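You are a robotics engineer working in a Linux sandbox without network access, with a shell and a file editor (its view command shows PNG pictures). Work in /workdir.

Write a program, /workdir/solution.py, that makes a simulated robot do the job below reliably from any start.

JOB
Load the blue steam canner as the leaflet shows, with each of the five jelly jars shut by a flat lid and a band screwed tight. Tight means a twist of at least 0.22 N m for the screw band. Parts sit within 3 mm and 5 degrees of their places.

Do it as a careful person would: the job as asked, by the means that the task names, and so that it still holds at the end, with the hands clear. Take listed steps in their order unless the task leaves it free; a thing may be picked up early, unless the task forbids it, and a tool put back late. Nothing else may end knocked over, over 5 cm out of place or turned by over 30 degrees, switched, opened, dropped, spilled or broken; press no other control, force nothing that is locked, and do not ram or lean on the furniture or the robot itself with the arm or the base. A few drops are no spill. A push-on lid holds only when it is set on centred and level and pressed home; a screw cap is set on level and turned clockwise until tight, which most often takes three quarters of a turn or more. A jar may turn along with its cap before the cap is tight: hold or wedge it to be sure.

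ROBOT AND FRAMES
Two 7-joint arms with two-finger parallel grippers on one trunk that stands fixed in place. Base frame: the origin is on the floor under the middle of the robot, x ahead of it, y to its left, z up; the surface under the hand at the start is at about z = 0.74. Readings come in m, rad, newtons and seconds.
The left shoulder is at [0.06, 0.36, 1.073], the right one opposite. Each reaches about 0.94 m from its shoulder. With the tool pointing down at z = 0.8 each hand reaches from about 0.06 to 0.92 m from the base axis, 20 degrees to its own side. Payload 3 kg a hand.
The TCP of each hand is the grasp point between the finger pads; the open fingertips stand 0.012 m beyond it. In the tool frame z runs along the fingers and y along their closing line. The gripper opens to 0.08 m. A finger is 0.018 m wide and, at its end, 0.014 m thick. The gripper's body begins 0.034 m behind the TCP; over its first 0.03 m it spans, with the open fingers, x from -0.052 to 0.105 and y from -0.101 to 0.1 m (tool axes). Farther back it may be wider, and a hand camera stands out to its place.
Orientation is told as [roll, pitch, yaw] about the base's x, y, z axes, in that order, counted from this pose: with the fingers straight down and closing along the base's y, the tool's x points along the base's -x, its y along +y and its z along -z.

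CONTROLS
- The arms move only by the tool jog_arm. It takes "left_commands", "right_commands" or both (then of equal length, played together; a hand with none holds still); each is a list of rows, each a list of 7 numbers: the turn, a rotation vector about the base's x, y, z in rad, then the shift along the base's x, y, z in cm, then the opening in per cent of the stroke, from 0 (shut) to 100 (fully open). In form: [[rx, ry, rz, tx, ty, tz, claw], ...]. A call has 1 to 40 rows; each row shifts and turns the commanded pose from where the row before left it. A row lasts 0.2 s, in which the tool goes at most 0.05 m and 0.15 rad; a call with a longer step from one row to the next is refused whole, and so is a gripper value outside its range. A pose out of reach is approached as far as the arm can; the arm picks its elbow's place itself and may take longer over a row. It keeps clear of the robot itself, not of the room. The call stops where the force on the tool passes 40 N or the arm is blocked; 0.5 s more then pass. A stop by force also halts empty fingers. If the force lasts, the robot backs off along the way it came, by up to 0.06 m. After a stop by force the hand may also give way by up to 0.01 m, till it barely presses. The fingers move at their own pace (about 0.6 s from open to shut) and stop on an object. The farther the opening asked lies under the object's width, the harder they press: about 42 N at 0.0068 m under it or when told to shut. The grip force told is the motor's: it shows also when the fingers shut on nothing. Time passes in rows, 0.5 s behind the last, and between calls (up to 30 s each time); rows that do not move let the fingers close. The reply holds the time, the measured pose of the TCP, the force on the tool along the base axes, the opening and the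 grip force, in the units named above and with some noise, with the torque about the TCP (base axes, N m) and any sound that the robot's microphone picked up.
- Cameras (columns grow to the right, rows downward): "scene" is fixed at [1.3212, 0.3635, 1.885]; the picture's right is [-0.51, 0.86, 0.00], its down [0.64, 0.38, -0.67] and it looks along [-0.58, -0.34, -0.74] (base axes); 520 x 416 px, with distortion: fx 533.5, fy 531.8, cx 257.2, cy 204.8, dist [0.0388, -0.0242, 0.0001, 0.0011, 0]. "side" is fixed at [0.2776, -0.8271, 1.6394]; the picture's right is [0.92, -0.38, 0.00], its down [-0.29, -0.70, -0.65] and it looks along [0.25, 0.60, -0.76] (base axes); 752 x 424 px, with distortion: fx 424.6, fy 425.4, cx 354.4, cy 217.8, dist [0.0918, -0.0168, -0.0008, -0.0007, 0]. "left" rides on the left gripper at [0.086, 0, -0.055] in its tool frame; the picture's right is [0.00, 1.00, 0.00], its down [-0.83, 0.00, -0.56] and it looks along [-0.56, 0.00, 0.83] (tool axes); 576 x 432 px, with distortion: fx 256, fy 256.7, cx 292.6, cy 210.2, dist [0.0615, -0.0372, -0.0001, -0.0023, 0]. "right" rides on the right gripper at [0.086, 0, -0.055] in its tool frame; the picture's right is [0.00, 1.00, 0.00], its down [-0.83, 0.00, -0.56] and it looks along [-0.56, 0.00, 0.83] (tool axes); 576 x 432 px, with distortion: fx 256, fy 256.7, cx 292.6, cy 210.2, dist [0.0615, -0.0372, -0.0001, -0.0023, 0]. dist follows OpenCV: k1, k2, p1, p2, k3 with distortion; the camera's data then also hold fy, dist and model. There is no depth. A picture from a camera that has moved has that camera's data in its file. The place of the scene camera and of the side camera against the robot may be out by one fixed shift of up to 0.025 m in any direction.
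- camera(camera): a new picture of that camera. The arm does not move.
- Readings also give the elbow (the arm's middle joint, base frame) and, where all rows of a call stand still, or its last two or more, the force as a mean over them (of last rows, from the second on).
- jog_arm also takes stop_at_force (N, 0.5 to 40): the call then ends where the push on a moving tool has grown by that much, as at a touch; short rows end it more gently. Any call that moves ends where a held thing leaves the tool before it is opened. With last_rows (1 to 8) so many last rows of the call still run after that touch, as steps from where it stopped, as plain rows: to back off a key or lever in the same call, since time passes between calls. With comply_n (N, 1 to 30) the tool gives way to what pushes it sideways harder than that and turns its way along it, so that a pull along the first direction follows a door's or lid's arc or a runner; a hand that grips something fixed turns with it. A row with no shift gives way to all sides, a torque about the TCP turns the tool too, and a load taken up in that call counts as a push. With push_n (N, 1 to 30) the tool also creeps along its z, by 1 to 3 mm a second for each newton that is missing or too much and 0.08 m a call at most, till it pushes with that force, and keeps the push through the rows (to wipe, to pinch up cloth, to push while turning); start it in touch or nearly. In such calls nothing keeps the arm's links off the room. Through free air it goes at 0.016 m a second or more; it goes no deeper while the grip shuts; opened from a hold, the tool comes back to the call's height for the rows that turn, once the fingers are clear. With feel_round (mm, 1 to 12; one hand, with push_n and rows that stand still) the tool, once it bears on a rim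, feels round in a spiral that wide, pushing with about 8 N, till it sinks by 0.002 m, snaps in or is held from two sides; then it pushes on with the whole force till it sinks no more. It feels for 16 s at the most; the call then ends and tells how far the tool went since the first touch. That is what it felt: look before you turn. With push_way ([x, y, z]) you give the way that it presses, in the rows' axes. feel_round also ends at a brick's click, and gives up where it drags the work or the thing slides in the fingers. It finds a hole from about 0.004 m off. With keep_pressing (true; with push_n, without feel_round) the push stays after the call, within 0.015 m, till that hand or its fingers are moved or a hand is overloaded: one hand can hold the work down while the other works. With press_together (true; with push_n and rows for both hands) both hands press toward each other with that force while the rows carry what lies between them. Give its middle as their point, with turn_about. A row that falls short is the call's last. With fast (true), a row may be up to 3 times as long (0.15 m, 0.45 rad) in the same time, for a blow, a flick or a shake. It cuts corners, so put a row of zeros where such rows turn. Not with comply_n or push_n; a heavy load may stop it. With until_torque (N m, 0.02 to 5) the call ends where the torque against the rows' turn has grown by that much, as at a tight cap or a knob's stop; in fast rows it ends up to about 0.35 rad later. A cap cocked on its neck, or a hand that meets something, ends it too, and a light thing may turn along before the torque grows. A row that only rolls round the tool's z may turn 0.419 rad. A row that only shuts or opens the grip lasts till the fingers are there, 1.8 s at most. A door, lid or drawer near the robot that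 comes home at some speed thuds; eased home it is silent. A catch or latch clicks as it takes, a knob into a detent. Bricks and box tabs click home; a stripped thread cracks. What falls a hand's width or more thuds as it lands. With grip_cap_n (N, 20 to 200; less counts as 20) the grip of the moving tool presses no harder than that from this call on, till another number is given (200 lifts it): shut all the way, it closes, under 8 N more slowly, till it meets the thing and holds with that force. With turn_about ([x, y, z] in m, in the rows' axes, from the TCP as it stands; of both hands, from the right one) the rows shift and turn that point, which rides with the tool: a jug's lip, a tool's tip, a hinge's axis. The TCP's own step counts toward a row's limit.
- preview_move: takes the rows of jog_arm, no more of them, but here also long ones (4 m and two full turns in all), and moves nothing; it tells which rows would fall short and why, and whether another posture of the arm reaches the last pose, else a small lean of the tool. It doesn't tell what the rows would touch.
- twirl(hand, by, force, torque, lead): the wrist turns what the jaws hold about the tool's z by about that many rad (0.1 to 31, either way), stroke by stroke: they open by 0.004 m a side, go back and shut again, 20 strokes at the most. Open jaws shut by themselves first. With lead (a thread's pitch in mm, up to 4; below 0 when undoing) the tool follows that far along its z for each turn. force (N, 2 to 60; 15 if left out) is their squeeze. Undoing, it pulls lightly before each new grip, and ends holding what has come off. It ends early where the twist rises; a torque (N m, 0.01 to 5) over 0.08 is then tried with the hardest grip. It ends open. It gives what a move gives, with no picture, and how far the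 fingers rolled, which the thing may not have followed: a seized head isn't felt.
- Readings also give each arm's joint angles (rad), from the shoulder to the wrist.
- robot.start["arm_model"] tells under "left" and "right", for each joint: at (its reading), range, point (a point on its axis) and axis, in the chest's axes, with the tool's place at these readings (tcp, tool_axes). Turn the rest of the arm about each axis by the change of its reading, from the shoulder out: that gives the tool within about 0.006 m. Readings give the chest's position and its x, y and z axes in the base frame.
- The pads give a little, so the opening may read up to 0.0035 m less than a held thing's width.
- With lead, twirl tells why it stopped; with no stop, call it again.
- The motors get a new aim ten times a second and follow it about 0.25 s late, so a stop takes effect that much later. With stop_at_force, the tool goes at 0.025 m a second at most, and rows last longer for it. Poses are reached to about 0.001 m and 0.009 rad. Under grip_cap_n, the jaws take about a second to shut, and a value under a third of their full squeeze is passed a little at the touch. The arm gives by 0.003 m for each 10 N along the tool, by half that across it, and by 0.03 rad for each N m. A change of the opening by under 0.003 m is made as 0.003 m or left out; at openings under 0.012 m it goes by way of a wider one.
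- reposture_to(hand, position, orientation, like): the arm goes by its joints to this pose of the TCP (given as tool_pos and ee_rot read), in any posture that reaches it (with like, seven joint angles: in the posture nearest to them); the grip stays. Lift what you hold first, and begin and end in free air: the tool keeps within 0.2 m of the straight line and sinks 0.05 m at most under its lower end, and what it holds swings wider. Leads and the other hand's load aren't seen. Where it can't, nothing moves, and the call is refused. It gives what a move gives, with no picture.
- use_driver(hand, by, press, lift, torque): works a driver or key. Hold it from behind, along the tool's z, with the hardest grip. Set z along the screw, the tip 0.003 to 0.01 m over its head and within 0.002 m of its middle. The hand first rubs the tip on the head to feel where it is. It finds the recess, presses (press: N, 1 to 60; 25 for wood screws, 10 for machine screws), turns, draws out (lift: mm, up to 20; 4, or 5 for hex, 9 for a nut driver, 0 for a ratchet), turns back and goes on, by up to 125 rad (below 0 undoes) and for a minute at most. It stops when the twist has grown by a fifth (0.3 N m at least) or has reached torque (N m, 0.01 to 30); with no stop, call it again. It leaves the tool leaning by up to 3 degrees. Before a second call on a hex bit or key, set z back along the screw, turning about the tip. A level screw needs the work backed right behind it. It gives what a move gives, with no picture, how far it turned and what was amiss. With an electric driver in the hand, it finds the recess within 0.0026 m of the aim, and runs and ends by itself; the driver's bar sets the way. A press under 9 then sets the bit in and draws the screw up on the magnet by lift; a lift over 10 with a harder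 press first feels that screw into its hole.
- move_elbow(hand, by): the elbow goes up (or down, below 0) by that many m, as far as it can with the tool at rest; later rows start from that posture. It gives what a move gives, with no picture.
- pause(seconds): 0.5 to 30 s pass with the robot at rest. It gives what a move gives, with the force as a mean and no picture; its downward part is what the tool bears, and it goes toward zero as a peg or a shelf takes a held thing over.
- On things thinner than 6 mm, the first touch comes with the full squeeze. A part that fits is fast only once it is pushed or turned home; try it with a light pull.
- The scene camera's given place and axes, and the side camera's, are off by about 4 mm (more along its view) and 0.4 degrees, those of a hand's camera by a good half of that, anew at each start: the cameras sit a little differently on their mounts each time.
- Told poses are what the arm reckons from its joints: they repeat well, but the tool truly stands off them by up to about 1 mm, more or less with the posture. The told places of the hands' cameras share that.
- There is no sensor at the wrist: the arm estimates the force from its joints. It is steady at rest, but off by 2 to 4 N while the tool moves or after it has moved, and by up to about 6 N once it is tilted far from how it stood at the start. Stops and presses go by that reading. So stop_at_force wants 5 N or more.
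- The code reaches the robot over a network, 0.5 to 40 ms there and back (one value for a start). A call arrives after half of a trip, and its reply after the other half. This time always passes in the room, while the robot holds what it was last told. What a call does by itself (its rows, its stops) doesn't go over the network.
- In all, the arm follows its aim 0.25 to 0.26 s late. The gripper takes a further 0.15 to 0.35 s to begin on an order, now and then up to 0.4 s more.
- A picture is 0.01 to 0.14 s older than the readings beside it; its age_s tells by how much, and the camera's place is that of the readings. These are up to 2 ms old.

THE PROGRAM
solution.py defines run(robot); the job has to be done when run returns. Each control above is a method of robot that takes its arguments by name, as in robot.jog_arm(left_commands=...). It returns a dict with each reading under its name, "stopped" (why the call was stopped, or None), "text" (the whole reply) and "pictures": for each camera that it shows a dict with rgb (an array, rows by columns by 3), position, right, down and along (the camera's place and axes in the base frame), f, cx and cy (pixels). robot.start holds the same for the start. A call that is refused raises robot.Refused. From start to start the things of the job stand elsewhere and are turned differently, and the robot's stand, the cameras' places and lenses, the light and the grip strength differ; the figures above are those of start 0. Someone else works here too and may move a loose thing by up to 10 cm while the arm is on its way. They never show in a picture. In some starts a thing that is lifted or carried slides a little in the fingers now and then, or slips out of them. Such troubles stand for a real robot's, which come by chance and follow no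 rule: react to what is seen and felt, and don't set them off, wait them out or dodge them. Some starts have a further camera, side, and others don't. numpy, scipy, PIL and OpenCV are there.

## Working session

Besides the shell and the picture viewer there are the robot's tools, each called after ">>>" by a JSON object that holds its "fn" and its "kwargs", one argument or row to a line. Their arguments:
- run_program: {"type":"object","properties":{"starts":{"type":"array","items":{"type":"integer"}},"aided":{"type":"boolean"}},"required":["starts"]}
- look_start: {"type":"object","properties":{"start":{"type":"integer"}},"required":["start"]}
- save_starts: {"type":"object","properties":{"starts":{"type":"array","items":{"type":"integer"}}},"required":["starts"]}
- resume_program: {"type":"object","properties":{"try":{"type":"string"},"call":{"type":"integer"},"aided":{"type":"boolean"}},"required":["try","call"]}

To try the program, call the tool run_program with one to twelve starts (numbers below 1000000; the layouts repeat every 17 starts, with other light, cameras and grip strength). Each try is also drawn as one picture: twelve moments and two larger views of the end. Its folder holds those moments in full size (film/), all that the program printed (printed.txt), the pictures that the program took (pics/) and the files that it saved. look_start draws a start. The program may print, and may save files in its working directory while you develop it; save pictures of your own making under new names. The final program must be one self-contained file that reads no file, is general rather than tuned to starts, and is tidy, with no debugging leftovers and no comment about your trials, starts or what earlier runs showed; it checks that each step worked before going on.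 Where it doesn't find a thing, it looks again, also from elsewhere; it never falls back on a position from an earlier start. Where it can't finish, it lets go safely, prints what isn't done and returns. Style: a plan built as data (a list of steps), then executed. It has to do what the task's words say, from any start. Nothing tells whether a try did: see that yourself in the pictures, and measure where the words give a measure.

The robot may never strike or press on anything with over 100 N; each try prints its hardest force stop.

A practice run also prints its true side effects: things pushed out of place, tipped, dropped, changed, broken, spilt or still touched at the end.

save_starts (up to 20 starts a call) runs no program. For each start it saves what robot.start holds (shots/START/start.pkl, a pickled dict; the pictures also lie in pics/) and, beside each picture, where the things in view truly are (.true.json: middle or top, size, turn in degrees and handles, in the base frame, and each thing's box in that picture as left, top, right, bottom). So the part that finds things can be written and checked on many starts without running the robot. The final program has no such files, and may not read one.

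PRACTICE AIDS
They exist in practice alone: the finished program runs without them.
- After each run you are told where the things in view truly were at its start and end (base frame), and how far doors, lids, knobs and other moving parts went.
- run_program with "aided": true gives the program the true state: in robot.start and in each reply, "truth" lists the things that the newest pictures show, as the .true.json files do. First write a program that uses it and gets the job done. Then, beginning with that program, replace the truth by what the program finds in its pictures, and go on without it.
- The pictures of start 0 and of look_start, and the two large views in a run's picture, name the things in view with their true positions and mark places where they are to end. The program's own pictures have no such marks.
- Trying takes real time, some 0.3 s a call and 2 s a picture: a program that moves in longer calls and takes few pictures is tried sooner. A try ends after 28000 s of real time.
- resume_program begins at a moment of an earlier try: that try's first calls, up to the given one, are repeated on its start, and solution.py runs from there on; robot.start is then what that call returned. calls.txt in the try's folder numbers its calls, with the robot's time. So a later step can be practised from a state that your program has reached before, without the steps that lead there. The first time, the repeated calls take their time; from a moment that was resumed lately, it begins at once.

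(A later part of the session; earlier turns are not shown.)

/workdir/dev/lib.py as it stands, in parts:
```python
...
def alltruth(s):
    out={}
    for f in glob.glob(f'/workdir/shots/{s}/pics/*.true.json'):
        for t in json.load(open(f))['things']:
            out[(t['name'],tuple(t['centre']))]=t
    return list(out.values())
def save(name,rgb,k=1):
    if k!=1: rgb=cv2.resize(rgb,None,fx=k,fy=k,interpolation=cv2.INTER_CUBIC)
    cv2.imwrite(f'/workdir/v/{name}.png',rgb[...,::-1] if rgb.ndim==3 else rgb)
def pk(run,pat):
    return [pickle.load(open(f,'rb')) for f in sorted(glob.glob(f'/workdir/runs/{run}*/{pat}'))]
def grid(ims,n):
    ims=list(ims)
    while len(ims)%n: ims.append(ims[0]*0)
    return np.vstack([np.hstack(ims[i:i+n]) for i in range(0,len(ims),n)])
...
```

```bash
cd /workdir && ls && cat dev/motion.py && cat dev/lib.py
```

```text
dev
pics
runs
shots
solution.py
start0
v
import numpy as np
import cv2
from scipy.spatial.transform import Rotation

TABLE = 0.74
UP = np.array([0.0, 0.0, 1.0])
TOOL_DOWN = np.diag([-1.0, 1.0, -1.0])
SIDE = {"left": 1.0, "right": -1.0}


def unit(v):
    v = np.asarray(v, float)
    return v / np.linalg.norm(v, axis=-1, keepdims=True)


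def turn(vector):
    return Rotation.from_rotvec(vector).as_matrix()


def heading(angle):
    return np.array([np.cos(angle), np.sin(angle), 0.0])


def wrap(angle):
    return (angle + np.pi) % (2 * np.pi) - np.pi


def at(xy, z):
    return np.array([xy[0], xy[1], z], float)


def attitude(yaw, lean=0.0):
    """Tool axes: turned by yaw, the fingers leaning by lean towards the side away from the camera."""
    return turn(yaw * UP) @ turn([0, -lean, 0]) @ TOOL_DOWN


def yaw_of(axes):
    """The turn about the vertical that is left of these tool axes once they are set upright."""
    x, y, z, w = Rotation.from_matrix(axes @ TOOL_DOWN).as_quat()
    return wrap(2 * np.arctan2(z, w))


class Trouble(Exception):
    """A step went wrong and has to be looked at again."""


class Arm:
    """One arm: its readings, its reach and its motions."""

    def __init__(self, rig, name):
        self.rig, self.name, self.side = rig, name, SIDE[name]
        model = rig.state["arm_model"][name]
        self.shoulder = np.array(model["point"][0]) + rig.state["chest position"]
        self.claw = min(100.0, self.width / 0.0008)
        self.sync()

    def read(self, key):
        return np.array(self.rig.state[f"{self.name}_{key}"], float)

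    pos = property(lambda self: self.read("tool_pos"))
    width = property(lambda self: float(self.read("width")))
    axes = property(lambda self: Rotation.from_euler("xyz", self.read("ee_rot")).as_matrix() @ TOOL_DOWN)

    def sync(self):
        self.aim, self.aim_axes = self.pos, self.axes

    def bearing(self, point):
        return np.arctan2(point[1] - self.shoulder[1], point[0] - self.shoulder[0])

    def wrist_roll(self, point, yaw):
        """How far from the middle of its range this yaw puts the last joint."""
        return wrap(yaw - self.bearing(point) + self.side * 0.785)

    def stretch(self, point, axes):
        """Distance from the shoulder to the wrist."""
        fingers = axes[:, 2]
        flange = point - 0.207 * fingers - self.shoulder
        along = flange @ fingers
        return np.hypot(along, np.linalg.norm(flange - along * fingers) - 0.088)

    def reaches(self, point, axes):
        return self.stretch(point, axes) < 0.708 and abs(self.wrist_roll(point, yaw_of(axes))) < 2.6

    def rows_to(self, point, axes, step, spin):
        point = self.aim if point is None else np.asarray(point, float)
        axes = self.aim_axes if axes is None else axes
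        yaw0, yaw1 = yaw_of(self.aim_axes), yaw_of(axes)
        sweep = (self.wrist_roll(point, yaw1) + self.bearing(point)
                 - self.wrist_roll(self.aim, yaw0) - self.bearing(self.aim))
        start = turn(-yaw0 * UP) @ self.aim_axes
        tip = Rotation.from_matrix(turn(-yaw1 * UP) @ axes @ start.T).as_rotvec()
        count = int(max(np.linalg.norm(point - self.aim) / step, (abs(sweep) + np.linalg.norm(tip)) / spin)) + 1
        poses = [turn((yaw0 + sweep * s) * UP) @ turn(tip * s) @ start for s in np.linspace(0, 1, count + 1)]
        shift = (point - self.aim) * 100 / count
        return [[*Rotation.from_matrix(b @ a.T).as_rotvec(), *shift, self.claw] for a, b in zip(poses, poses[1:])]

    def jog(self, rows, **options):
        for first in range(0, len(rows), 40):
            part = [[float(v) for v in row] for row in rows[first:first + 40]]
            stopped = self.rig.call("jog_arm", **{f"{self.name}_commands": part}, **options)["stopped"]
            if stopped or "push_n" in options:
                self.sync()
                if stopped:
                    return stopped
            else:
                for row in part:
                    self.aim = self.aim + np.array(row[3:6]) / 100
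                    self.aim_axes = turn(row[:3]) @ self.aim_axes
        return None

    def move(self, point=None, axes=None, opening=None, step=0.045, spin=0.145, **options):
        if opening is not None:
            self.claw = min(100.0, opening / 0.0008)
        return self.jog(self.rows_to(point, axes, step, spin), **options)

    def grip(self, opening):
        self.claw = min(100.0, opening / 0.0008)
        return self.jog([[0, 0, 0, 0, 0, 0, self.claw]])


class Rig:
    """The robot and its newest readings."""

    def __init__(self, robot):
        self.robot, self.state = robot, dict(robot.start)
        self.arms = {name: Arm(self, name) for name in SIDE}

    def call(self, control, **arguments):
        reply = getattr(self.robot, control)(**arguments)
        self.state.update(reply)
        return reply
import pickle, json, glob, numpy as np, cv2
def load(s):
    return pickle.load(open(f'/workdir/shots/{s}/start.pkl','rb'))
def truth(s):
    return json.load(open(f'/workdir/shots/{s}/pics/000_scene.true.json'))['things']
def alltruth(s):
    out={}
    for f in glob.glob(f'/workdir/shots/{s}/pics/*.true.json'):
        for t in json.load(open(f))['things']:
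            out[(t['name'],tuple(t['centre']))]=t
    return list(out.values())
def save(name,rgb,k=1):
    if k!=1: rgb=cv2.resize(rgb,None,fx=k,fy=k,interpolation=cv2.INTER_CUBIC)
    cv2.imwrite(f'/workdir/v/{name}.png',rgb[...,::-1] if rgb.ndim==3 else rgb)
def pk(run,pat):
    return [pickle.load(open(f,'rb')) for f in sorted(glob.glob(f'/workdir/runs/{run}*/{pat}'))]
def grid(ims,n):
    ims=list(ims)
    while len(ims)%n: ims.append(ims[0]*0)
    return np.vstack([np.hstack(ims[i:i+n]) for i in range(0,len(ims),n)])
def KD(p):
    return np.array([[p['f'],0,p['cx']],[0,p.get('fy',p['f']),p['cy']],[0,0,1.]]),np.array(p.get('dist',np.zeros(5)),float)
def RC(p):
    R=np.array([p['right'],p['down'],p['along']],float); u,_,v=np.linalg.svd(R); return u@v
def proj(p,P):
    P=np.asarray(P,float); c=(P-p['position'])@RC(p).T
    x=c[...,0]/c[...,2]; y=c[...,1]/c[...,2]; K,(k1,k2,p1,p2,k3)=KD(p); r2=x*x+y*y
    f=1+k1*r2+k2*r2*r2+k3*r2**3
    return np.stack([K[0,0]*(x*f+2*p1*x*y+p2*(r2+2*x*x))+K[0,2],K[1,1]*(y*f+p1*(r2+2*y*y)+2*p2*x*y)+K[1,2]],-1)
def ray(p,uv):
    K,D=KD(p); uv=np.asarray(uv,float)
    n=cv2.undistortPointsIter(uv.reshape(-1,1,2),K,D,None,None,(3,30,1e-9)).reshape(-1,2)
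    d=np.c_[n,np.ones(len(n))]@RC(p); return (d/np.linalg.norm(d,axis=1)[:,None]).reshape(uv.shape[:-1]+(3,))
def back(p,uv,z):
    d=ray(p,uv); return p['position']+d*((z-p['position'][2])/d[...,2])[...,None]
def ortho(p,c,z,half,res):
    n=int(2*half/res); g=(np.arange(n)-(n-1)/2)*res
    X,Y=np.meshgrid(c[0]+g,c[1]+g,indexing='ij')
    uv=proj(p,np.stack([X,Y,np.full_like(X,z)],-1)).astype(np.float32)
    return cv2.remap(p['rgb'],uv[...,0],uv[...,1],cv2.INTER_CUBIC)
def circ(c,r,z,n=90):
    a=np.linspace(0,2*np.pi,n,endpoint=False); return np.c_[c[0]+r*np.cos(a),c[1]+r*np.sin(a),np.full(n,z)]
def overlay(p,curves,k=3,box=None):
    im=cv2.resize(p['rgb'],None,fx=k,fy=k,interpolation=cv2.INTER_CUBIC)
    cols=[(255,0,0),(0,255,0),(0,255,255),(255,0,255),(255,255,0),(0,0,255)]
    for i,c in enumerate(curves):
        for u,v in (proj(p,c)+.5)*k-.5:
            if abs(u)<1e4 and abs(v)<1e4: cv2.circle(im,(int(round(u)),int(round(v))),1,cols[i%6],-1)
    if box is not None: im=im[box[1]*k:box[3]*k,box[0]*k:box[2]*k]
    return im
def symm(p,c,uv):
    "radius and height of a point seen at uv lying in the vertical plane through the camera and the axis c"
    d=ray(p,uv); return d
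```

```bash
cd /workdir && cat solution.py | sed -n 130,400p; ls runs; ls dev
```

```text
        self.state.update(reply)
        return reply
import pickle, time
def run(robot):
    rig=Rig(robot); L,R=rig.arms['left'],rig.arms['right']; n=[0]
    call0=rig.call; prev={}
    def call(c,**k):
        r=call0(c,**k)
        if r.get('stopped') and c!='camera' and 'as much as was asked' not in r['stopped']: print('  STOP',rig.state['clock'],r['stopped'])
        for l in r['text'].split('\n'):
            if any(w in l for w in('sound','hear','thud','click','crack')): print('  SOUND',rig.state['clock'],l)
        return r
    rig.call=call
    def T(name): return [t for t in rig.state['truth'] if t['name']==name]
    idx=lambda name,i:np.array(T(name)[i]['centre'])
    def pic(a,tag):
        r=rig.call('camera',camera=a.name)
        pickle.dump({'pic':r['pictures'][a.name],'truth':r['truth'],'state':{k:v for k,v in rig.state.items() if k not in('pictures','arm_model')}},open(f'p{n[0]:03d}_{a.name}_{tag}.pkl','wb')); n[0]+=1
    def snap(tag):
        now=[(t['name'],np.array(t['centre']),t['tilt']) for t in rig.state['truth']]
        old=prev.get('x')
        if old and len(old)==len(now):
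            for (a,p,t0),(b,q,t1) in zip(old,now):
                if a==b and np.linalg.norm(p-q)>0.004: print('   moved',tag,rig.state['clock'],a,p,q,t1)
        prev['x']=now
    snap('')
    pan=idx('canner pan',0)
    def park(a): a.move(at(a.aim,max(a.aim[2],0.97))); a.move([0.42,a.side*0.42,1.05],attitude(0))
    for a in (R,L):
        a.move([min(pan[0]-0.16,.6),pan[1]+a.side*0.27,1.06],attitude(0,-0.26)); pic(a,'survey')
        a.move([min(pan[0]-0.02,.66),pan[1]+a.side*0.33,1.06],attitude(0,-0.1)); pic(a,'survey')
        park(a)
    snap('survey')
    def lean_for(a,pts,most=0.6):
        for lean in np.arange(0,most,0.03):
            if all(a.stretch(p+[0,0,dz],attitude(a.bearing(p),lean))<0.706 for p in pts for dz in(0,.08)): return lean
    def carry(a,name,i,gz,opening,target,high,yaw=None,most=0.6):
        c=idx(name,i); lean=lean_for(a,[c+[0,0,gz],target],most)
        if lean is None: print('skip',name,i); return
        y0=a.bearing(c) if yaw is None else yaw
        if lean>0 and name=='small jelly jar': y0-=np.pi; lean=-lean
        A=attitude(y0,lean); B=attitude(y0-(a.bearing(c) if yaw is None else yaw)+a.bearing(target),lean)
        a.move(at(a.aim,max(high,a.aim[2]))); a.move(at(c,high),A,opening); snap('way')
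        for _ in range(3):
            c=idx(name,i); a.move(c+[0,0,gz+0.05],A); pic(a,name.split()[-1]+'_look'); snap('look')
            if np.linalg.norm(c-idx(name,i))<0.003: break
        a.move(c+[0,0,gz],A,stop_at_force=8,step=0.005); a.grip(0); snap('grasp')
        def inhand(tag):
            t=T(name)[i]; print(f'  {tag} t',rig.state['clock'],'w',a.width,'off',(1000*(np.array(t['centre'])-a.pos)).round(1),'tilt',t['tilt'])
        print(name,i,a.name,'lean',round(lean,2)); inhand('grip')
        s=a.move(at(c,high),A); inhand('lift')
        s=s or a.move(at(target,high),B); inhand('carry')
        if not s: pic(a,name.split()[-1]+'_held')
        if not s:
            s=a.move(target+[0,0,0.03],B); inhand('hover'); pic(a,name.split()[-1]+'_hover')
        if not s:
            o=idx(name,i)-a.pos; a.move(target+[-o[0],-o[1],0.03],B)
            a.move(a.aim-[0,0,0.04],B,stop_at_force=6,step=0.004); inhand('touch'); print('   dz',round(1000*(a.pos[2]-target[2]),1))
        else: pic(a,'slip')
        a.grip(opening); a.move(a.aim+[0,0,0.06]); pic(a,name.split()[-1]+'_done'); t=T(name)[i]; print('   end',t['centre'],t['tilt'],'err',(1000*(np.array(t['centre'])-target)[:2]).round(1))
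        prev['x']=None; snap('')
        return True
    carry(R,'jar rack',0,0.025,0.05,at(idx('canner pan',0),0.800),0.88); park(R)
    def pockets():
        t=T('jar rack')[0]; return [np.array(t['centre'])+0.06*heading(np.radians(t['yaw']-18+72*k)) for k in range(5)]
    order=sorted(range(5),key=lambda k:-np.linalg.norm((pockets()[k]-L.shoulder)[:2]))
    jars=sorted(range(5),key=lambda i:idx('small jelly jar',i)[0]); done=[]
    for k,i in zip(order,jars):
        if carry(L,'small jelly jar',i,0.016,0.066,at(pockets()[k],0.800),0.90,most=0.45): done.append(i)
    park(L)
    lids=0
    for i in done:
        j=idx('small jelly jar',i)
        if abs(j[2]-0.784)<0.002 and carry(R,'flat sealing lid',lids,0.009,0.062,at(j,0.822),0.87,yaw=np.radians(T('flat sealing lid')[lids]['yaw'])%np.pi,most=0.01): lids+=1
    park(R)
    carry(L,'glass canner dome',0,0.040,0.06,at(idx('canner pan',0),0.855),0.93)
    park(L); print('real',time.time())
002_start0
003_start0
004_start0
005_start0
006_start0
007_start0
008_start0
009_start1
009_start2
009_start3
009_start4
009_start6
009_start9
armdata.py
base.py
kin.py
lib.py
motion.py
pr.sh
```

View /workdir/start0/pics/000_scene.png

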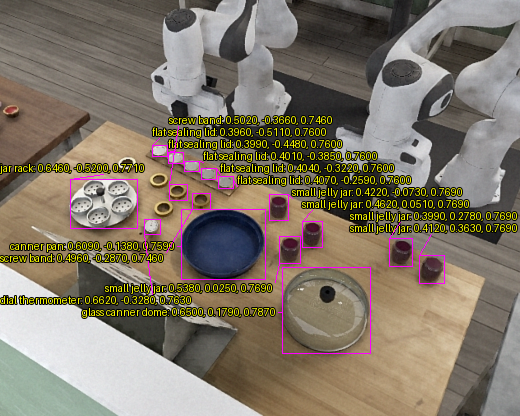

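```bash
cd /workdir && cat dev/base.py | head -80; ls runs/009_start1 | head -70; python3 -c "
import sys; sys.path.insert(0,'dev')
from lib import *
for t in alltruth(0): print({k:v for k,v in t.items() if k!='box'})
"
```

```text
import numpy as np, cv2, pickle, time
from scipy.spatial.transform import Rotation as Rot
R0=np.diag([-1.,1,-1])
def rpy(r,p,y): return Rot.from_euler('xyz',[r,p,y]).as_matrix()@R0
def to_rpy(R): return Rot.from_matrix(R@R0).as_euler('xyz')
class B:
    def __init__(s,robot):
        s.r=robot; s.last=robot.start; s.claw={h:min(100,s.last[h+'_width']/0.08*100) for h in('left','right')}; s.n=0; s.log=[]
    def pos(s,h): return np.array(s.last[h+'_tool_pos'])
    def R(s,h): return rpy(*s.last[h+'_ee_rot'])
    def call(s,name,**k):
        t=time.time(); r=getattr(s.r,name)(**k)
        if 'left_tool_pos' in r: s.last=r
        return r
    def jog(s,h,rows,**k):
        r=s.call('jog_arm',**{h+'_commands':[[float(x) for x in w] for w in rows]},**k)
        return r
    def rows(s,h,p=None,R=None,step=0.045,rstep=0.14,claw=None):
        if claw is not None: s.claw[h]=claw
        d=np.zeros(3) if p is None else np.array(p)-s.pos(h)
        w=np.zeros(3) if R is None else Rot.from_matrix(R@s.R(h).T).as_rotvec()
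        n=max(1,int(np.ceil(max(np.linalg.norm(d)/step,np.linalg.norm(w)/rstep))))
        return [[*(w/n),*(d/n*100),s.claw[h]]]*n
    def go(s,h,p=None,R=None,step=0.045,rstep=0.14,claw=None,**k):
        r=s.jog(h,s.rows(h,p,R,step,rstep,claw),**k)
        s.show(h,'go')
        return r
    def show(s,h,tag=''):
        l=s.last
        print(tag,h,'t',l['clock'],'p',l[h+'_tool_pos'],'rot',l[h+'_ee_rot'],'F',l[h+'_contact_force'],'T',l[h+'_torque'],'w',l[h+'_width'],'g',l[h+'_grip_force'],'q',l[h+'_joint angles'],'STOP' if l['stopped'] else '',l['stopped'] or '')
    def pic(s,c,tag=''):
        r=s.call('camera',camera=c); p=r['pictures'][c]
        pickle.dump({'pic':p,'truth':r.get('truth'),'state':{k:v for k,v in s.last.items() if k not in('pictures',)}},open(f'p{s.n:03d}_{c}_{tag}.pkl','wb')); s.n+=1
        return p
def thing(T,name):
    if isinstance(T,dict): T=T['things']
    return [t for t in T if t['name']==name]
def cam_at(target,dist,R):
    along=R@np.array([-0.56,0,0.83]); cam=np.array(target)-dist*along
    return cam-R@np.array([0.086,0,-0.055])
def tr(b,names):
    T=b.call('camera',camera='scene')['truth']
    for n in names:
        print('   TRUE',n,[(t['centre'],t['yaw'],t['tilt']) for t in thing(T,n)])
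    return T
def grip(b,h,claw,**k):
    b.claw[h]=claw; r=b.jog(h,[[0,0,0,0,0,0,claw]]*3,**k); b.show(h,'grip'); return r
def touch(b,h,dz,f=6,step=0.002):
    n=int(np.ceil(dz/step)); r=b.jog(h,[[0,0,0,0,0,-dz/n*100,b.claw[h]]]*n,stop_at_force=f); b.show(h,'touch'); return r
def go2(b,h,p,R):
    b.go(h,p,R); b.go(h,p,R)
def near(T,n,P):
    L=thing(T,n)
    if not L: return None
    t=min(L,key=lambda t:np.hypot(t['centre'][0]-P[0],t['centre'][1]-P[1])); return t
def st(b,P,names=('screw band','flat sealing lid','small jelly jar','jar rack','canner pan'),cam='scene'):
    T=b.last.get('truth') or b.call('camera',camera=cam)['truth']
    print('    ',' | '.join(f"{n.split()[-1]} {t['centre']} {t['yaw']} {t['tilt']}" for n in names for t in [near(T,n,P)] if t))
def rel(b,P,h,tag=''):
    T=b.last['truth']; l=b.last
    B_,J,K,Pn=[near(T,n,P) for n in('screw band','small jelly jar','jar rack','canner pan')]
    print(f"{tag} t {l['clock']} z {l[h+'_tool_pos'][2]} yaw {l[h+'_ee_rot'][2]} F {l[h+'_contact_force']} Tz {l[h+'_torque'][2]} w {l[h+'_width']} band {B_['yaw']} z{B_['centre'][2]} jar {J['yaw']} rel {(B_['yaw']-J['yaw'])%360} rack {K['yaw']} pan {Pn['yaw']}",(l['stopped'] or '')[:150])
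def frame(z,x):
    z=np.array(z,float); z/=np.linalg.norm(z); x=np.array(x,float); x-=z*(x@z); x/=np.linalg.norm(x); return np.c_[x,np.cross(z,x),z]
def rep(b,h,p,R,like=None):
    k={} if like is None else {'like':[float(x) for x in like]}
    try: b.call('reposture_to',hand=h,position=[float(x) for x in p],orientation=[float(x) for x in to_rpy(R)],**k); b.show(h,'rep')
    except b.r.Refused as e: print('REFUSED',e)
calls.txt
film
film.png
p000_right_survey.pkl
p001_right_survey.pkl
p002_left_survey.pkl
p003_left_survey.pkl
p004_right_rack_look.pkl
p005_right_rack_held.pkl
p006_right_rack_hover.pkl
p007_right_rack_done.pkl
p008_left_jar_look.pkl
p009_left_jar_held.pkl
p010_left_jar_hover.pkl
p011_left_jar_done.pkl
p012_left_jar_look.pkl
p013_left_jar_look.pkl
p014_left_jar_look.pkl
p015_left_jar_held.pkl
p016_left_jar_hover.pkl
p017_left_jar_done.pkl
p018_left_jar_look.pkl
p019_left_jar_held.pkl
p020_left_jar_hover.pkl
p021_left_jar_done.pkl
p022_left_jar_look.pkl
p023_left_jar_held.pkl
p024_left_jar_hover.pkl
p025_left_jar_done.pkl
p026_left_jar_look.pkl
p027_left_jar_held.pkl
p028_left_jar_hover.pkl
p029_left_jar_done.pkl
p030_right_lid_look.pkl
p031_right_lid_held.pkl
p032_right_lid_hover.pkl
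p033_right_lid_done.pkl
p034_right_lid_look.pkl
p035_right_lid_held.pkl
p036_right_lid_hover.pkl
p037_right_lid_done.pkl
p038_right_lid_look.pkl
p039_right_lid_held.pkl
p040_right_lid_hover.pkl
p041_right_lid_done.pkl
p042_right_lid_look.pkl
p043_right_lid_held.pkl
p044_right_lid_hover.pkl
p045_right_lid_done.pkl
p046_right_lid_look.pkl
p047_right_lid_held.pkl
p048_right_lid_hover.pkl
p049_right_lid_done.pkl
p050_left_dome_look.pkl
p051_left_dome_held.pkl
p052_left_dome_hover.pkl
p053_left_dome_done.pkl
pics
printed.txt
solution.py
{'name': 'canner pan', 'centre': [0.609, -0.138, 0.759], 'size': [0.22, 0.22, 0.038], 'yaw': -89.0, 'tilt': 0, 'foot_top_z': [0.74, 0.778]}
{'name': 'jar rack', 'centre': [0.646, -0.52, 0.771], 'size': [0.188, 0.188, 0.062], 'yaw': -168.0, 'tilt': 0, 'foot_top_z': [0.74, 0.802]}
{'name': 'small jelly jar', 'centre': [0.412, 0.363, 0.769], 'size': [0.052, 0.052, 0.058], 'yaw': -88.0, 'tilt': 0, 'foot_top_z': [0.74, 0.798]}
{'name': 'flat sealing lid', 'centre': [0.407, -0.259, 0.76], 'size': [0.046, 0.046, 0.004], 'yaw': -92.0, 'tilt': 0, 'foot_top_z': [0.758, 0.761]}
{'name': 'small jelly jar', 'centre': [0.399, 0.278, 0.769], 'size': [0.052, 0.052, 0.058], 'yaw': -5.0, 'tilt': 0, 'foot_top_z': [0.74, 0.798]}
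{'name': 'flat sealing lid', 'centre': [0.404, -0.322, 0.76], 'size': [0.046, 0.046, 0.004], 'yaw': -92.0, 'tilt': 0, 'foot_top_z': [0.758, 0.761]}
{'name': 'small jelly jar', 'centre': [0.462, 0.051, 0.769], 'size': [0.052, 0.052, 0.058], 'yaw': -67.0, 'tilt': 0, 'foot_top_z': [0.74, 0.798]}
{'name': 'flat sealing lid', 'centre': [0.401, -0.385, 0.76], 'size': [0.046, 0.046, 0.004], 'yaw': -92.0, 'tilt': 0, 'foot_top_z': [0.758, 0.761]}
{'name': 'small jelly jar', 'centre': [0.422, -0.073, 0.769], 'size': [0.052, 0.052, 0.058], 'yaw': -3.0, 'tilt': 0, 'foot_top_z': [0.74, 0.798]}
{'name': 'flat sealing lid', 'centre': [0.399, -0.448, 0.76], 'size': [0.046, 0.046, 0.004], 'yaw': -92.0, 'tilt': 0, 'foot_top_z': [0.758, 0.761]}
{'name': 'small jelly jar', 'centre': [0.538, 0.025, 0.769], 'size': [0.052, 0.052, 0.058], 'yaw': -93.0, 'tilt': 0, 'foot_top_z': [0.74, 0.798]}
{'name': 'flat sealing lid', 'centre': [0.396, -0.511, 0.76], 'size': [0.046, 0.046, 0.004], 'yaw': -92.0, 'tilt': 0, 'foot_top_z': [0.758, 0.761]}
{'name': 'glass canner dome', 'centre': [0.65, 0.179, 0.787], 'size': [0.205, 0.205, 0.094], 'yaw': 5.0, 'tilt': 0, 'foot_top_z': [0.74, 0.834]}
{'name': 'dial thermometer', 'centre': [0.662, -0.328, 0.763], 'size': [0.04, 0.04, 0.047], 'yaw': 0.0, 'tilt': 15, 'foot_top_z': [0.734, 0.792]}
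{'name': 'screw band', 'centre': [0.496, -0.287, 0.746], 'size': [0.052, 0.052, 0.013], 'yaw': -86.0, 'tilt': 0, 'foot_top_z': [0.74, 0.753]}
{'name': 'screw band', 'centre': [0.502, -0.366, 0.746], 'size': [0.052, 0.052, 0.013], 'yaw': -88.0, 'tilt': 0, 'foot_top_z': [0.74, 0.753]}
```

```bash
cd /workdir && python3 -c "
import sys; sys.path.insert(0,'dev')
from lib import *
for s in (1,2):
    P=pk(f'009_start{s}','p00[0-3]*.pkl')
    save(f'sv{s}',grid([p['pic']['rgb'] for p in P],2),1.4)
"
```

```text
(no output)
```

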